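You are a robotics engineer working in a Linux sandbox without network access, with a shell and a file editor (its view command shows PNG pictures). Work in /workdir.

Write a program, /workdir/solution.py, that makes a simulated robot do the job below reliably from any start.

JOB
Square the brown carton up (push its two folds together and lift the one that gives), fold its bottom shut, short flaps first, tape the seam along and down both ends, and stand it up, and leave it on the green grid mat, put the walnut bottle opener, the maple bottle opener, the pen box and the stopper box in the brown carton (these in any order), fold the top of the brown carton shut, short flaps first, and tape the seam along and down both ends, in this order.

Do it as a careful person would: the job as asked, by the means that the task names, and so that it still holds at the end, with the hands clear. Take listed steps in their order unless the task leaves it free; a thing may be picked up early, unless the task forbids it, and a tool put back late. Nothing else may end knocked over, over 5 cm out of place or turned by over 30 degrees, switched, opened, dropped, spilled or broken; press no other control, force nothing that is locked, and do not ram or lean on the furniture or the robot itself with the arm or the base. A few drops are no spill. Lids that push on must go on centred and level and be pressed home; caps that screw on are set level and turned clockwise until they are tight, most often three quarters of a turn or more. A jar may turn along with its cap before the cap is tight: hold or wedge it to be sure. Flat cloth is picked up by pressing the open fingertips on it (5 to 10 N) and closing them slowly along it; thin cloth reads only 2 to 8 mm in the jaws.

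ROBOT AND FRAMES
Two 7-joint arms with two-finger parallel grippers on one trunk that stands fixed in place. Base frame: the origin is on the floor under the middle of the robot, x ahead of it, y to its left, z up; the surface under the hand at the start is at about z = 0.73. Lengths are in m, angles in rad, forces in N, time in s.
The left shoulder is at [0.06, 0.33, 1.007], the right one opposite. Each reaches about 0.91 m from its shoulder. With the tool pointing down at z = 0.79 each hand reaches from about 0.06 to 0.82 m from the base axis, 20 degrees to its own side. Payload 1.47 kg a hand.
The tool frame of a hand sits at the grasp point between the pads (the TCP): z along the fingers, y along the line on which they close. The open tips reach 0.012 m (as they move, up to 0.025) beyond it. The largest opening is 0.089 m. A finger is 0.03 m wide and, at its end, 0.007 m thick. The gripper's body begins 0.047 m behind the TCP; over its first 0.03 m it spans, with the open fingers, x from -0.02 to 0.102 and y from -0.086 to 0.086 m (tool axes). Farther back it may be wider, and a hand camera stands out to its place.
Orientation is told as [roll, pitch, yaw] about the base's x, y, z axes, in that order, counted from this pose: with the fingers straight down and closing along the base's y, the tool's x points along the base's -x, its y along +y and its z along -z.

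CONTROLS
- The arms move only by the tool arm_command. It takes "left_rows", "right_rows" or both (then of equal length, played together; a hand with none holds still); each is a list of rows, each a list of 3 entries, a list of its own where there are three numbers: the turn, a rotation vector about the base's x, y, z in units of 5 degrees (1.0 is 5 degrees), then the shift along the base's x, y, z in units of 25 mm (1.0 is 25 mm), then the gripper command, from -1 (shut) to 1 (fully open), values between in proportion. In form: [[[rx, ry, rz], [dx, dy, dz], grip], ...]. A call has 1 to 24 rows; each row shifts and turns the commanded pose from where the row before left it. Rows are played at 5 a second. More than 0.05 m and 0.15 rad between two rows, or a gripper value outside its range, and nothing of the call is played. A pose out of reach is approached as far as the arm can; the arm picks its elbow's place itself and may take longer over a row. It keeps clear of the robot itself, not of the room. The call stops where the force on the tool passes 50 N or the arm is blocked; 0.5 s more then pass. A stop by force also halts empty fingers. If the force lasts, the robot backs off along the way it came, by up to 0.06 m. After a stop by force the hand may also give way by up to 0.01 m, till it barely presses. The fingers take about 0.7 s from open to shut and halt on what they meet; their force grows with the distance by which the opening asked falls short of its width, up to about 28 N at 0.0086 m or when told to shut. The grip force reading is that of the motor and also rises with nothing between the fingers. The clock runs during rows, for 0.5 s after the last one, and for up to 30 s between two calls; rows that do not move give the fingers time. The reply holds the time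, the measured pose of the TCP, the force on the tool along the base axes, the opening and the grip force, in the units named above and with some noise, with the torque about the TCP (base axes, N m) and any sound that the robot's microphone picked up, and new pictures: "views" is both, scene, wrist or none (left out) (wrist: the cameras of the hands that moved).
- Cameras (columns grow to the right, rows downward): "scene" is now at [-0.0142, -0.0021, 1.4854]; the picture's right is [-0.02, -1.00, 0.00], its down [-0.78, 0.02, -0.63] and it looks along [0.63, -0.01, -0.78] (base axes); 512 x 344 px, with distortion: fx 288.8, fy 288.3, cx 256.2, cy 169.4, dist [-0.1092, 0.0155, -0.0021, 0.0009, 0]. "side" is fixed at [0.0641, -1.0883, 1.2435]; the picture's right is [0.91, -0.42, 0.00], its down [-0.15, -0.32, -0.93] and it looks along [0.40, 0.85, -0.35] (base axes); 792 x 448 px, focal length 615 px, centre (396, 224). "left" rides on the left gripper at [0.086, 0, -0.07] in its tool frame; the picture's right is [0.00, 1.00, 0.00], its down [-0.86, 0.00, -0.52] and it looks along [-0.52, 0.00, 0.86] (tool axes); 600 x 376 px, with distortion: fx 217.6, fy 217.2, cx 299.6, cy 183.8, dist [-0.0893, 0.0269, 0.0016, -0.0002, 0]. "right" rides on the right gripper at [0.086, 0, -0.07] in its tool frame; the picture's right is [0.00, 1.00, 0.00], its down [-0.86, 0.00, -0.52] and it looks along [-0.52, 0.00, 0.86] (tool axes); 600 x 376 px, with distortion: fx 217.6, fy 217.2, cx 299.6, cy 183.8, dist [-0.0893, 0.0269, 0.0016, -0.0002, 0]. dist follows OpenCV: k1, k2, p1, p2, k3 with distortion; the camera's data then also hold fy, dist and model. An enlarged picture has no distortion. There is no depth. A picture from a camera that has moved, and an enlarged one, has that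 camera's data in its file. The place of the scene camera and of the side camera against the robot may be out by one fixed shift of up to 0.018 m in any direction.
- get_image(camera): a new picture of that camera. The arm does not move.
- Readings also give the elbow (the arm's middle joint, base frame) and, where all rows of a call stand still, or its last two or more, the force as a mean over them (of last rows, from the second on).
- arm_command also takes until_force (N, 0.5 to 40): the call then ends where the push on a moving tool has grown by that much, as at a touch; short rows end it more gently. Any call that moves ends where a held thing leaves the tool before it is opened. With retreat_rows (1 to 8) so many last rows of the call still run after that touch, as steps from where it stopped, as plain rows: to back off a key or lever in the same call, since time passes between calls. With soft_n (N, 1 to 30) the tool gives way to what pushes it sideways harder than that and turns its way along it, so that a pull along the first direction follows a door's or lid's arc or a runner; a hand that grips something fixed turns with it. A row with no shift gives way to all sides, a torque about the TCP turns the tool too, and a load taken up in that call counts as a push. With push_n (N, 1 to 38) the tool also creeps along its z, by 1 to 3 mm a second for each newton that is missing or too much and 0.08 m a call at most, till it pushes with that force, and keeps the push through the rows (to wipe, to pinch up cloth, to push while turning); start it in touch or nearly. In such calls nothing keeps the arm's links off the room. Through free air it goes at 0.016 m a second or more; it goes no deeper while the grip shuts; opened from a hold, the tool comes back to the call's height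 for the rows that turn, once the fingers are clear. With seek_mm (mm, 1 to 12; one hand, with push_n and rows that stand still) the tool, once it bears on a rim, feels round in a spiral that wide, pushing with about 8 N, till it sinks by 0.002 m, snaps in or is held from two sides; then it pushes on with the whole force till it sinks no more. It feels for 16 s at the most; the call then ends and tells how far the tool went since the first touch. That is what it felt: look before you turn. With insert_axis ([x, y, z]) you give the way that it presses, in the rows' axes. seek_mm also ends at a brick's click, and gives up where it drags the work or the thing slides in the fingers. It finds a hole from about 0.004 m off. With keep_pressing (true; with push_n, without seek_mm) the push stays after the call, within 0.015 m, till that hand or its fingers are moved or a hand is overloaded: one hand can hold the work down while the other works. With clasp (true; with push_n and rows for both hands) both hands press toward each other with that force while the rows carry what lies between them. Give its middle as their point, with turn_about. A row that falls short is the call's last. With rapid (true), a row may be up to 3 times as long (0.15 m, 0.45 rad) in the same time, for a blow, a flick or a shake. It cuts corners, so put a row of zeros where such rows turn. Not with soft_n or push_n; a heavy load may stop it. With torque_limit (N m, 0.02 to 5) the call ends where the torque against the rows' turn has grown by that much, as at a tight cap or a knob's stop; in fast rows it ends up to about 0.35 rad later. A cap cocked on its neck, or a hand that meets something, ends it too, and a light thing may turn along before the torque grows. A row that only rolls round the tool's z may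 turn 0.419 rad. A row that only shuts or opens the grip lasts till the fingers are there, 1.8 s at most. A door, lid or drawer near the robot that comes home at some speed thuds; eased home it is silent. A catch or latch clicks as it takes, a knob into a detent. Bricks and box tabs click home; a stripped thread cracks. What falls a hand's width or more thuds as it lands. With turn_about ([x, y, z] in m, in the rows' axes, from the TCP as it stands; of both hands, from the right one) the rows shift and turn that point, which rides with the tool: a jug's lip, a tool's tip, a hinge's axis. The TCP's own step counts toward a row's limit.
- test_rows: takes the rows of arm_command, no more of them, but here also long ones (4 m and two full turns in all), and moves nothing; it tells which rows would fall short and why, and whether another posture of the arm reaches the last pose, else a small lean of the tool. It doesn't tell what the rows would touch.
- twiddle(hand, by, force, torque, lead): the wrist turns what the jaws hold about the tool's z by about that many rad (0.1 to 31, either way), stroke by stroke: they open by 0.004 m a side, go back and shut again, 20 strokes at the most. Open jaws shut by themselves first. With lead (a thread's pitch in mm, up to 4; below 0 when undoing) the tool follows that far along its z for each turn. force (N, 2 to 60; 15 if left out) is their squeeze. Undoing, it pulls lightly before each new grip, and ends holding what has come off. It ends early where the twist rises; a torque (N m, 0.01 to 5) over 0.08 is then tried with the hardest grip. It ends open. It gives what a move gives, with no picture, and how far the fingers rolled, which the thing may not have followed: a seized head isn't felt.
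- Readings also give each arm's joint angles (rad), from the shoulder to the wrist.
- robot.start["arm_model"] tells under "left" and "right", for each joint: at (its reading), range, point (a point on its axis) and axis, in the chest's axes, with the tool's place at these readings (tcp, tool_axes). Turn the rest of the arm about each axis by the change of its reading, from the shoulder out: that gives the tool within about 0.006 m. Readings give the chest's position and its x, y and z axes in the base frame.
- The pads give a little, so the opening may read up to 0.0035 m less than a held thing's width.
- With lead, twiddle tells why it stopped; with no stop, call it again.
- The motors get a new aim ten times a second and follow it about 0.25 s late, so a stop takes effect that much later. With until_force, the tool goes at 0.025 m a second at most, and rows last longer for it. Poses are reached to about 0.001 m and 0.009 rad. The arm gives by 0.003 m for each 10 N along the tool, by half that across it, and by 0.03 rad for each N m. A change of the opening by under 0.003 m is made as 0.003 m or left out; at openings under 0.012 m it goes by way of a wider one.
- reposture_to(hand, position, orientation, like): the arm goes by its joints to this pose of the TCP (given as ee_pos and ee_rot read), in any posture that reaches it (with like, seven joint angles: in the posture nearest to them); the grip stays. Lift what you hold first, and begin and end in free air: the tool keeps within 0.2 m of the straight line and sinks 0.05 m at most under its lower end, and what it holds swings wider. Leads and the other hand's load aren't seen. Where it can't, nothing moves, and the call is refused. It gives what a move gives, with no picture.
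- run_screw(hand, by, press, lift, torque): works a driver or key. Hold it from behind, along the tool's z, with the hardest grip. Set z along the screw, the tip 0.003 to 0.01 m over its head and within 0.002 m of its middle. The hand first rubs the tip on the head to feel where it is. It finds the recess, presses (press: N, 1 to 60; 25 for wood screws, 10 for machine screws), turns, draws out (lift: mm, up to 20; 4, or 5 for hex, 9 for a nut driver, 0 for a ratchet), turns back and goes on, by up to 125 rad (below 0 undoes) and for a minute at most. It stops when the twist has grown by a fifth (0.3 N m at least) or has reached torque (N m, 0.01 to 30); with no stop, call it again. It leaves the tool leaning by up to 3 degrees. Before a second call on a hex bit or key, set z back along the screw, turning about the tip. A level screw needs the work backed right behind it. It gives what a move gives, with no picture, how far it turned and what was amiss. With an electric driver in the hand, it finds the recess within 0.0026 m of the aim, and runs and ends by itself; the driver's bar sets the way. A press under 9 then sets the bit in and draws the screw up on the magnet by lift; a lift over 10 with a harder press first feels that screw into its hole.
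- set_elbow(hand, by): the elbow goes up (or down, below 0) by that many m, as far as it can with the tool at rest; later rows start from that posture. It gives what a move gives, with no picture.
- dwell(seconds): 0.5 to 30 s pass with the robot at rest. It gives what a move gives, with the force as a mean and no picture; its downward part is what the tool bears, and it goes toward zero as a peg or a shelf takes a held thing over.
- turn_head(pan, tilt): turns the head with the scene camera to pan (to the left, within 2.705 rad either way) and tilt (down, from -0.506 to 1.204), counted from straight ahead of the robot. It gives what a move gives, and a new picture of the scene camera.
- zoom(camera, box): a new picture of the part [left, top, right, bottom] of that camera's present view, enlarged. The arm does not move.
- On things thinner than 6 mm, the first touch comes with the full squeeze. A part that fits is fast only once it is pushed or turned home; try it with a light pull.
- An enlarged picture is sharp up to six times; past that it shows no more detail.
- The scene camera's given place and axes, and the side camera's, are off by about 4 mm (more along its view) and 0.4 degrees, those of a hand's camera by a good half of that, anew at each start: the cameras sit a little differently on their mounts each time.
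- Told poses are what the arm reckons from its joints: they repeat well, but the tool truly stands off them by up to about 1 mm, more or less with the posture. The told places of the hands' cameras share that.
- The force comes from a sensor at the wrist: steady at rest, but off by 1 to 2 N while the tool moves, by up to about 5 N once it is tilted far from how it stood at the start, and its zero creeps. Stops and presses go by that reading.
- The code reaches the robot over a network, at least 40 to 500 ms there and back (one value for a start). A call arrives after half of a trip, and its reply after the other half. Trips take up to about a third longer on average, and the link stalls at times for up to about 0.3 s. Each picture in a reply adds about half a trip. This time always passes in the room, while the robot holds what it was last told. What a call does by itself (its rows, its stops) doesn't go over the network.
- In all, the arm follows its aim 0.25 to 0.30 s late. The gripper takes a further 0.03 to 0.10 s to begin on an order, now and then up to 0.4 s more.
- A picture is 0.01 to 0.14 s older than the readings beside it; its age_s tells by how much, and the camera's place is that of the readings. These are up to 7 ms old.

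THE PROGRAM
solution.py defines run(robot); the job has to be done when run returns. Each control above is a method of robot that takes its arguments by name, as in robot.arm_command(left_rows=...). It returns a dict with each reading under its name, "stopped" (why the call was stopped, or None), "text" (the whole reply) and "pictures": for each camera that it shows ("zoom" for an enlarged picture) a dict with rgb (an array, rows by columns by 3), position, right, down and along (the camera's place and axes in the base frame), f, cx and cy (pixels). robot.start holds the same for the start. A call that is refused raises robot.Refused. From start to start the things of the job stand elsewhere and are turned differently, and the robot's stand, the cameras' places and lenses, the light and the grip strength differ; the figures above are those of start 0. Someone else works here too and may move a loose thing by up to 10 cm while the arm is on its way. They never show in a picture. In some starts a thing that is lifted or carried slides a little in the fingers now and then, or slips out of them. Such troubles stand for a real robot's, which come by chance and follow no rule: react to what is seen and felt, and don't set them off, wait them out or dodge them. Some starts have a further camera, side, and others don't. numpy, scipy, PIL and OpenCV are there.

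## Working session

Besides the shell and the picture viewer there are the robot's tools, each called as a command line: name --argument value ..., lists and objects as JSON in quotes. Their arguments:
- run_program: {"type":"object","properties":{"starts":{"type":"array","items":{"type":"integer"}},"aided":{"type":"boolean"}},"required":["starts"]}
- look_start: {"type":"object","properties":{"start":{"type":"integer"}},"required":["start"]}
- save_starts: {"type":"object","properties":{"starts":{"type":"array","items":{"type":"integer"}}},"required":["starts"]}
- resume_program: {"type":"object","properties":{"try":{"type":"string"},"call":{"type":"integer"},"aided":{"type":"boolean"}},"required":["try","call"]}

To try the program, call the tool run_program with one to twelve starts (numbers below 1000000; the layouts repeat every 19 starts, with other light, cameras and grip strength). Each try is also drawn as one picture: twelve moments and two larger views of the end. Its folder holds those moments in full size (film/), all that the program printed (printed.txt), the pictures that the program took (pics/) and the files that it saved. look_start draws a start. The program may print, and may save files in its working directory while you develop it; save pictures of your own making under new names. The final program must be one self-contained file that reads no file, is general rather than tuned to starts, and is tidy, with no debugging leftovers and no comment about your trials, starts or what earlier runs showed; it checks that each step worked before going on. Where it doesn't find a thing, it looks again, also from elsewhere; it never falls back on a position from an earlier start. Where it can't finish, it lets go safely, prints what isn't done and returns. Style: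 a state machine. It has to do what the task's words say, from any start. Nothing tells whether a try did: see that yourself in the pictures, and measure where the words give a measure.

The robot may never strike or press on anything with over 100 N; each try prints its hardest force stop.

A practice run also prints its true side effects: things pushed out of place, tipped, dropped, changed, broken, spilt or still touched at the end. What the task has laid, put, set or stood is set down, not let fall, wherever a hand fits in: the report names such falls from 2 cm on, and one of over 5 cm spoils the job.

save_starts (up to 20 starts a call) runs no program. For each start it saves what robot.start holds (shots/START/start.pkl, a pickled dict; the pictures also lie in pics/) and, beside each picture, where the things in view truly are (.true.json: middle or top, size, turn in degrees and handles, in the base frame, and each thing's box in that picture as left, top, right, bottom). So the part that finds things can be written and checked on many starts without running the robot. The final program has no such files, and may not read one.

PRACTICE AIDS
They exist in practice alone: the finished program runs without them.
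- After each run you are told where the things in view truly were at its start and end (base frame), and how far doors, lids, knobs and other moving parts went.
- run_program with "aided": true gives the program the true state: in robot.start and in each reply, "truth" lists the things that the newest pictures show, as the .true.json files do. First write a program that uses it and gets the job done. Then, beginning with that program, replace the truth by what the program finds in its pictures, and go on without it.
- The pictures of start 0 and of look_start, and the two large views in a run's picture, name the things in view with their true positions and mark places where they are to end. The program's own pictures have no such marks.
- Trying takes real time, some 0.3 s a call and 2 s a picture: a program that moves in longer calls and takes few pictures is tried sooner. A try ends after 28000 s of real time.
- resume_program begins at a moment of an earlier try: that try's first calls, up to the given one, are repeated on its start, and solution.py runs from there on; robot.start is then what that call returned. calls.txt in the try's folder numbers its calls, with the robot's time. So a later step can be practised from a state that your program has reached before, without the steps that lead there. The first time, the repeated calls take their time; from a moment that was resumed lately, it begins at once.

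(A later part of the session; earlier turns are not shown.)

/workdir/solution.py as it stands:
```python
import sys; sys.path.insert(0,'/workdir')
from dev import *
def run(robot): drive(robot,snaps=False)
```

```bash
cd /workdir && for d in 037_start0 045_start2 048_start26; do echo $d; D=runs/$d tools/lg first_end | grep -E "^[0-9]+ (first_end|seam|down_end)" | sed 's/ q\[.*\] e\[[^]]*\]//; s/ [a-z][bt][0-9].*t90//' | cut -c1-130 | head -23; done; grep -n "first_end" -A22 runs/037_start0/solution.py | head -5
```

```text
037_start0
77 first_end:531 t199 l15N R[0.581 -0.545 1.001] F[0.5 0.0 -4.1] w22
78 first_end:532 t206 l16N R[0.618 -0.545 1.096] F[0.6 -0.2 -3.4] w22 
79 first_end:532 t207 l15N R[0.62 -0.546 1.1] F[0.5 0.1 -4.0] w22 
80 first_end:533 t209 l16N R[0.622 -0.445 1.003] F[1.0 0.6 -3.7] w22 
81 first_end:534 t211 l15N R[0.616 -0.423 0.984] F[0.7 0.2 -3.9] w22 
82 first_end:536 t213 l15N R[0.616 -0.419 0.984] F[0.6 0.2 -3.9] w22 
83 first_end:536 t214 l15N R[0.614 -0.416 0.984] F[0.5 0.2 -3.6] w22 
84 first_end:536 t216 l15N R[0.613 -0.413 0.985] F[1.5 -2.2 -3.4] w22 
85 first_end:536 t217 l16N R[0.613 -0.412 0.985] F[1.8 -3.7 -3.4] w22 
86 first_end:538 t223 l15N R[0.599 -0.357 1.088] F[0.3 0.3 -4.1] w22  heard: rip
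87 first_end:538 t229 l15N R[0.572 -0.253 1.117] F[0.5 0.0 -4.0] w22
88 first_end:538 t231 l15N R[0.568 -0.238 1.119] F[0.5 0.5 -3.9] w22 
89 first_end:541 t232 l15N R[0.568 -0.239 1.118] F[0.5 0.3 -3.6] w22 
90 first_end:541 t234 l15N R[0.568 -0.239 1.116] F[0.4 0.3 -3.9] w22 
91 first_end:541 t235 l15N R[0.568 -0.238 1.115] F[0.9 0.2 1.0] w22  heard: rip
92 first_end:543 t239 l15N R[0.554 -0.184 1.115] F[1.1 0.0 3.5] w22  heard: rip, rip
93 seam:548 t240 L[0.526 -0.069 0.944] F[-0.1 0.2 0.1] w38 r4N
94 seam:549 t245 L[0.55 0.329 1.201] F[0.1 0.3 0.3] w44 r5N 
95 seam:553 t250 R[0.509 -0.016 1.088] F[0.3 0.1 1.1] w22  heard: rip, rip, rip, rip
96 seam:553 t257 R[0.475 0.111 1.026] F[1.1 0.4 0.2] w22 heard: rip, rip, rip, rip
102 down_end:568 t274 l9N R[0.466 0.141 0.993] F[0.2 1.8 -4.2] w22  heard: rip
103 down_end:570 t275 l10N R[0.467 0.14 0.993] F[-0.6 3.3 -3.4] w22
104 down_end:571 t278 l10N R[0.467 0.139 0.948] F[-0.2 3.7 -3.7] w22  heard: rip
045_start2
94 first_end:1004 t231 l13N R[0.581 -0.61 1.0] F[0.2 -0.1 -4.5] w22
95 first_end:1005 t237 l13N R[0.62 -0.61 1.095] F[-3.2 1.5 -6.7] w22 
96 first_end:1005 t238 l13N R[0.621 -0.61 1.1] F[-3.8 1.6 -7.0] w22 
97 first_end:1006 t241 l13N R[0.643 -0.508 1.002] F[-2.7 1.5 -7.3] w22 
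98 first_end:1007 t243 l13N R[0.638 -0.486 0.994] F[-2.4 1.6 -7.8] w22 
99 first_end:1009 t244 l13N R[0.638 -0.482 0.993] F[-3.0 1.4 -7.7] w22 
100 first_end:1009 t246 l13N R[0.637 -0.478 0.994] F[-2.6 1.4 -7.9] w22 
101 first_end:1009 t248 l12N R[0.636 -0.476 0.994] F[-1.9 -0.6 -7.6] w22 
102 first_end:1009 t249 l13N R[0.635 -0.475 0.994] F[-2.2 -2.3 -7.6] w22  heard: rip
103 first_end:1011 t255 l13N R[0.622 -0.412 1.091] F[-2.7 1.8 -7.7] w22  heard: rip
104 first_end:1011 t261 l13N R[0.599 -0.304 1.117] F[-2.9 1.8 -7.6] w22 
105 first_end:1011 t262 l13N R[0.599 -0.299 1.117] F[-2.8 1.8 -7.5] w22 
106 first_end:1014 t264 l13N R[0.598 -0.299 1.116] F[-2.6 1.5 -7.4] w22 
107 first_end:1014 t265 l13N R[0.598 -0.299 1.114] F[-2.7 1.5 -7.5] w22 
108 first_end:1014 t267 l13N R[0.599 -0.299 1.114] F[-3.0 2.3 -1.8] w22  heard: rip
109 first_end:1016 t270 l13N R[0.586 -0.246 1.114] F[-2.3 1.0 -0.5] w22  heard: rip, rip
110 seam:1021 t272 L[0.566 -0.129 0.943] F[-0.8 0.0 -0.6] w40 r3N
111 seam:1022 t275 L[0.552 0.331 1.2] F[-0.8 0.0 -0.5] w45 r3N 
112 seam:1026 t281 R[0.549 -0.075 1.086] F[-3.0 1.4 -1.2] w22  heard: rip, rip, rip, rip
113 seam:1026 t286 R[0.521 0.054 1.026] F[-2.8 2.3 -2.5] w22 !J6=-1.52 heard: rip, rip, rip, rip
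120 down_end:1041 t304 l12N R[0.515 0.084 0.991] F[-3.0 2.3 -7.9] w22 !J6=-1.54
121 down_end:1043 t306 l11N R[0.514 0.082 0.993] F[-3.3 5.3 -7.4] w22 !J6=-1.54 heard: rip
122 down_end:1043 t307 l11N R[0.515 0.081 0.993] F[-3.6 6.8 -7.3] w22 !J6=-1.54
048_start26
103 first_end:1141 t230 l14N R[0.646 -0.458 1.002] F[0.2 -0.1 -3.4] w22 
104 first_end:1142 t232 l14N R[0.641 -0.436 0.994] F[0.5 0.1 -3.7] w22 
105 first_end:1144 t233 l14N R[0.64 -0.432 0.994] F[0.6 0.3 -3.5] w22 
106 first_end:1144 t234 l14N R[0.638 -0.428 0.994] F[0.6 0.3 -3.7] w22 
107 first_end:1144 t235 l14N R[0.638 -0.424 0.994] F[1.0 -1.2 -3.5] w22 
108 first_end:1144 t237 l14N R[0.637 -0.423 0.994] F[1.3 -3.8 -3.1] w22  heard: rip
109 first_end:1146 t242 l14N R[0.624 -0.362 1.092] F[0.7 0.1 -3.7] w22  heard: rip
110 first_end:1146 t248 l14N R[0.6 -0.253 1.118] F[0.6 0.2 -3.8] w22 
111 first_end:1146 t249 l14N R[0.597 -0.248 1.118] F[0.5 0.1 -3.6] w22 
112 first_end:1149 t250 l14N R[0.598 -0.248 1.116] F[0.7 0.3 -3.5] w22 
113 first_end:1149 t251 l14N R[0.598 -0.248 1.115] F[0.6 0.0 -3.1] w22 
114 first_end:1149 t253 l14N R[0.598 -0.248 1.114] F[0.8 -0.1 2.4] w22  heard: rip
115 first_end:1151 t255 l13N R[0.586 -0.196 1.114] F[0.9 -0.8 3.9] w22  heard: rip, rip
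116 seam:1156 t257 L[0.567 -0.077 0.944] F[1.5 -0.5 -0.1] w40 r4N
117 seam:1157 t261 L[0.551 0.33 1.201] F[0.2 -0.1 0.1] w45 r4N 
118 seam:1161 t267 R[0.548 -0.025 1.086] F[0.6 -0.2 2.2] w22 !J1=3.00  heard: rip, rip, rip, rip
119 seam:1161 t269 R[0.539 0.02 1.07] F[0.4 0.1 0.7] w22 !J1=3.06  right hand out of reach, approached as far as the arm can: row 
17:def run(robot): drive(robot,'/workdir/runs/034_start0/m076_first_end.pkl',until='cut',after=after,snaps=False)
```

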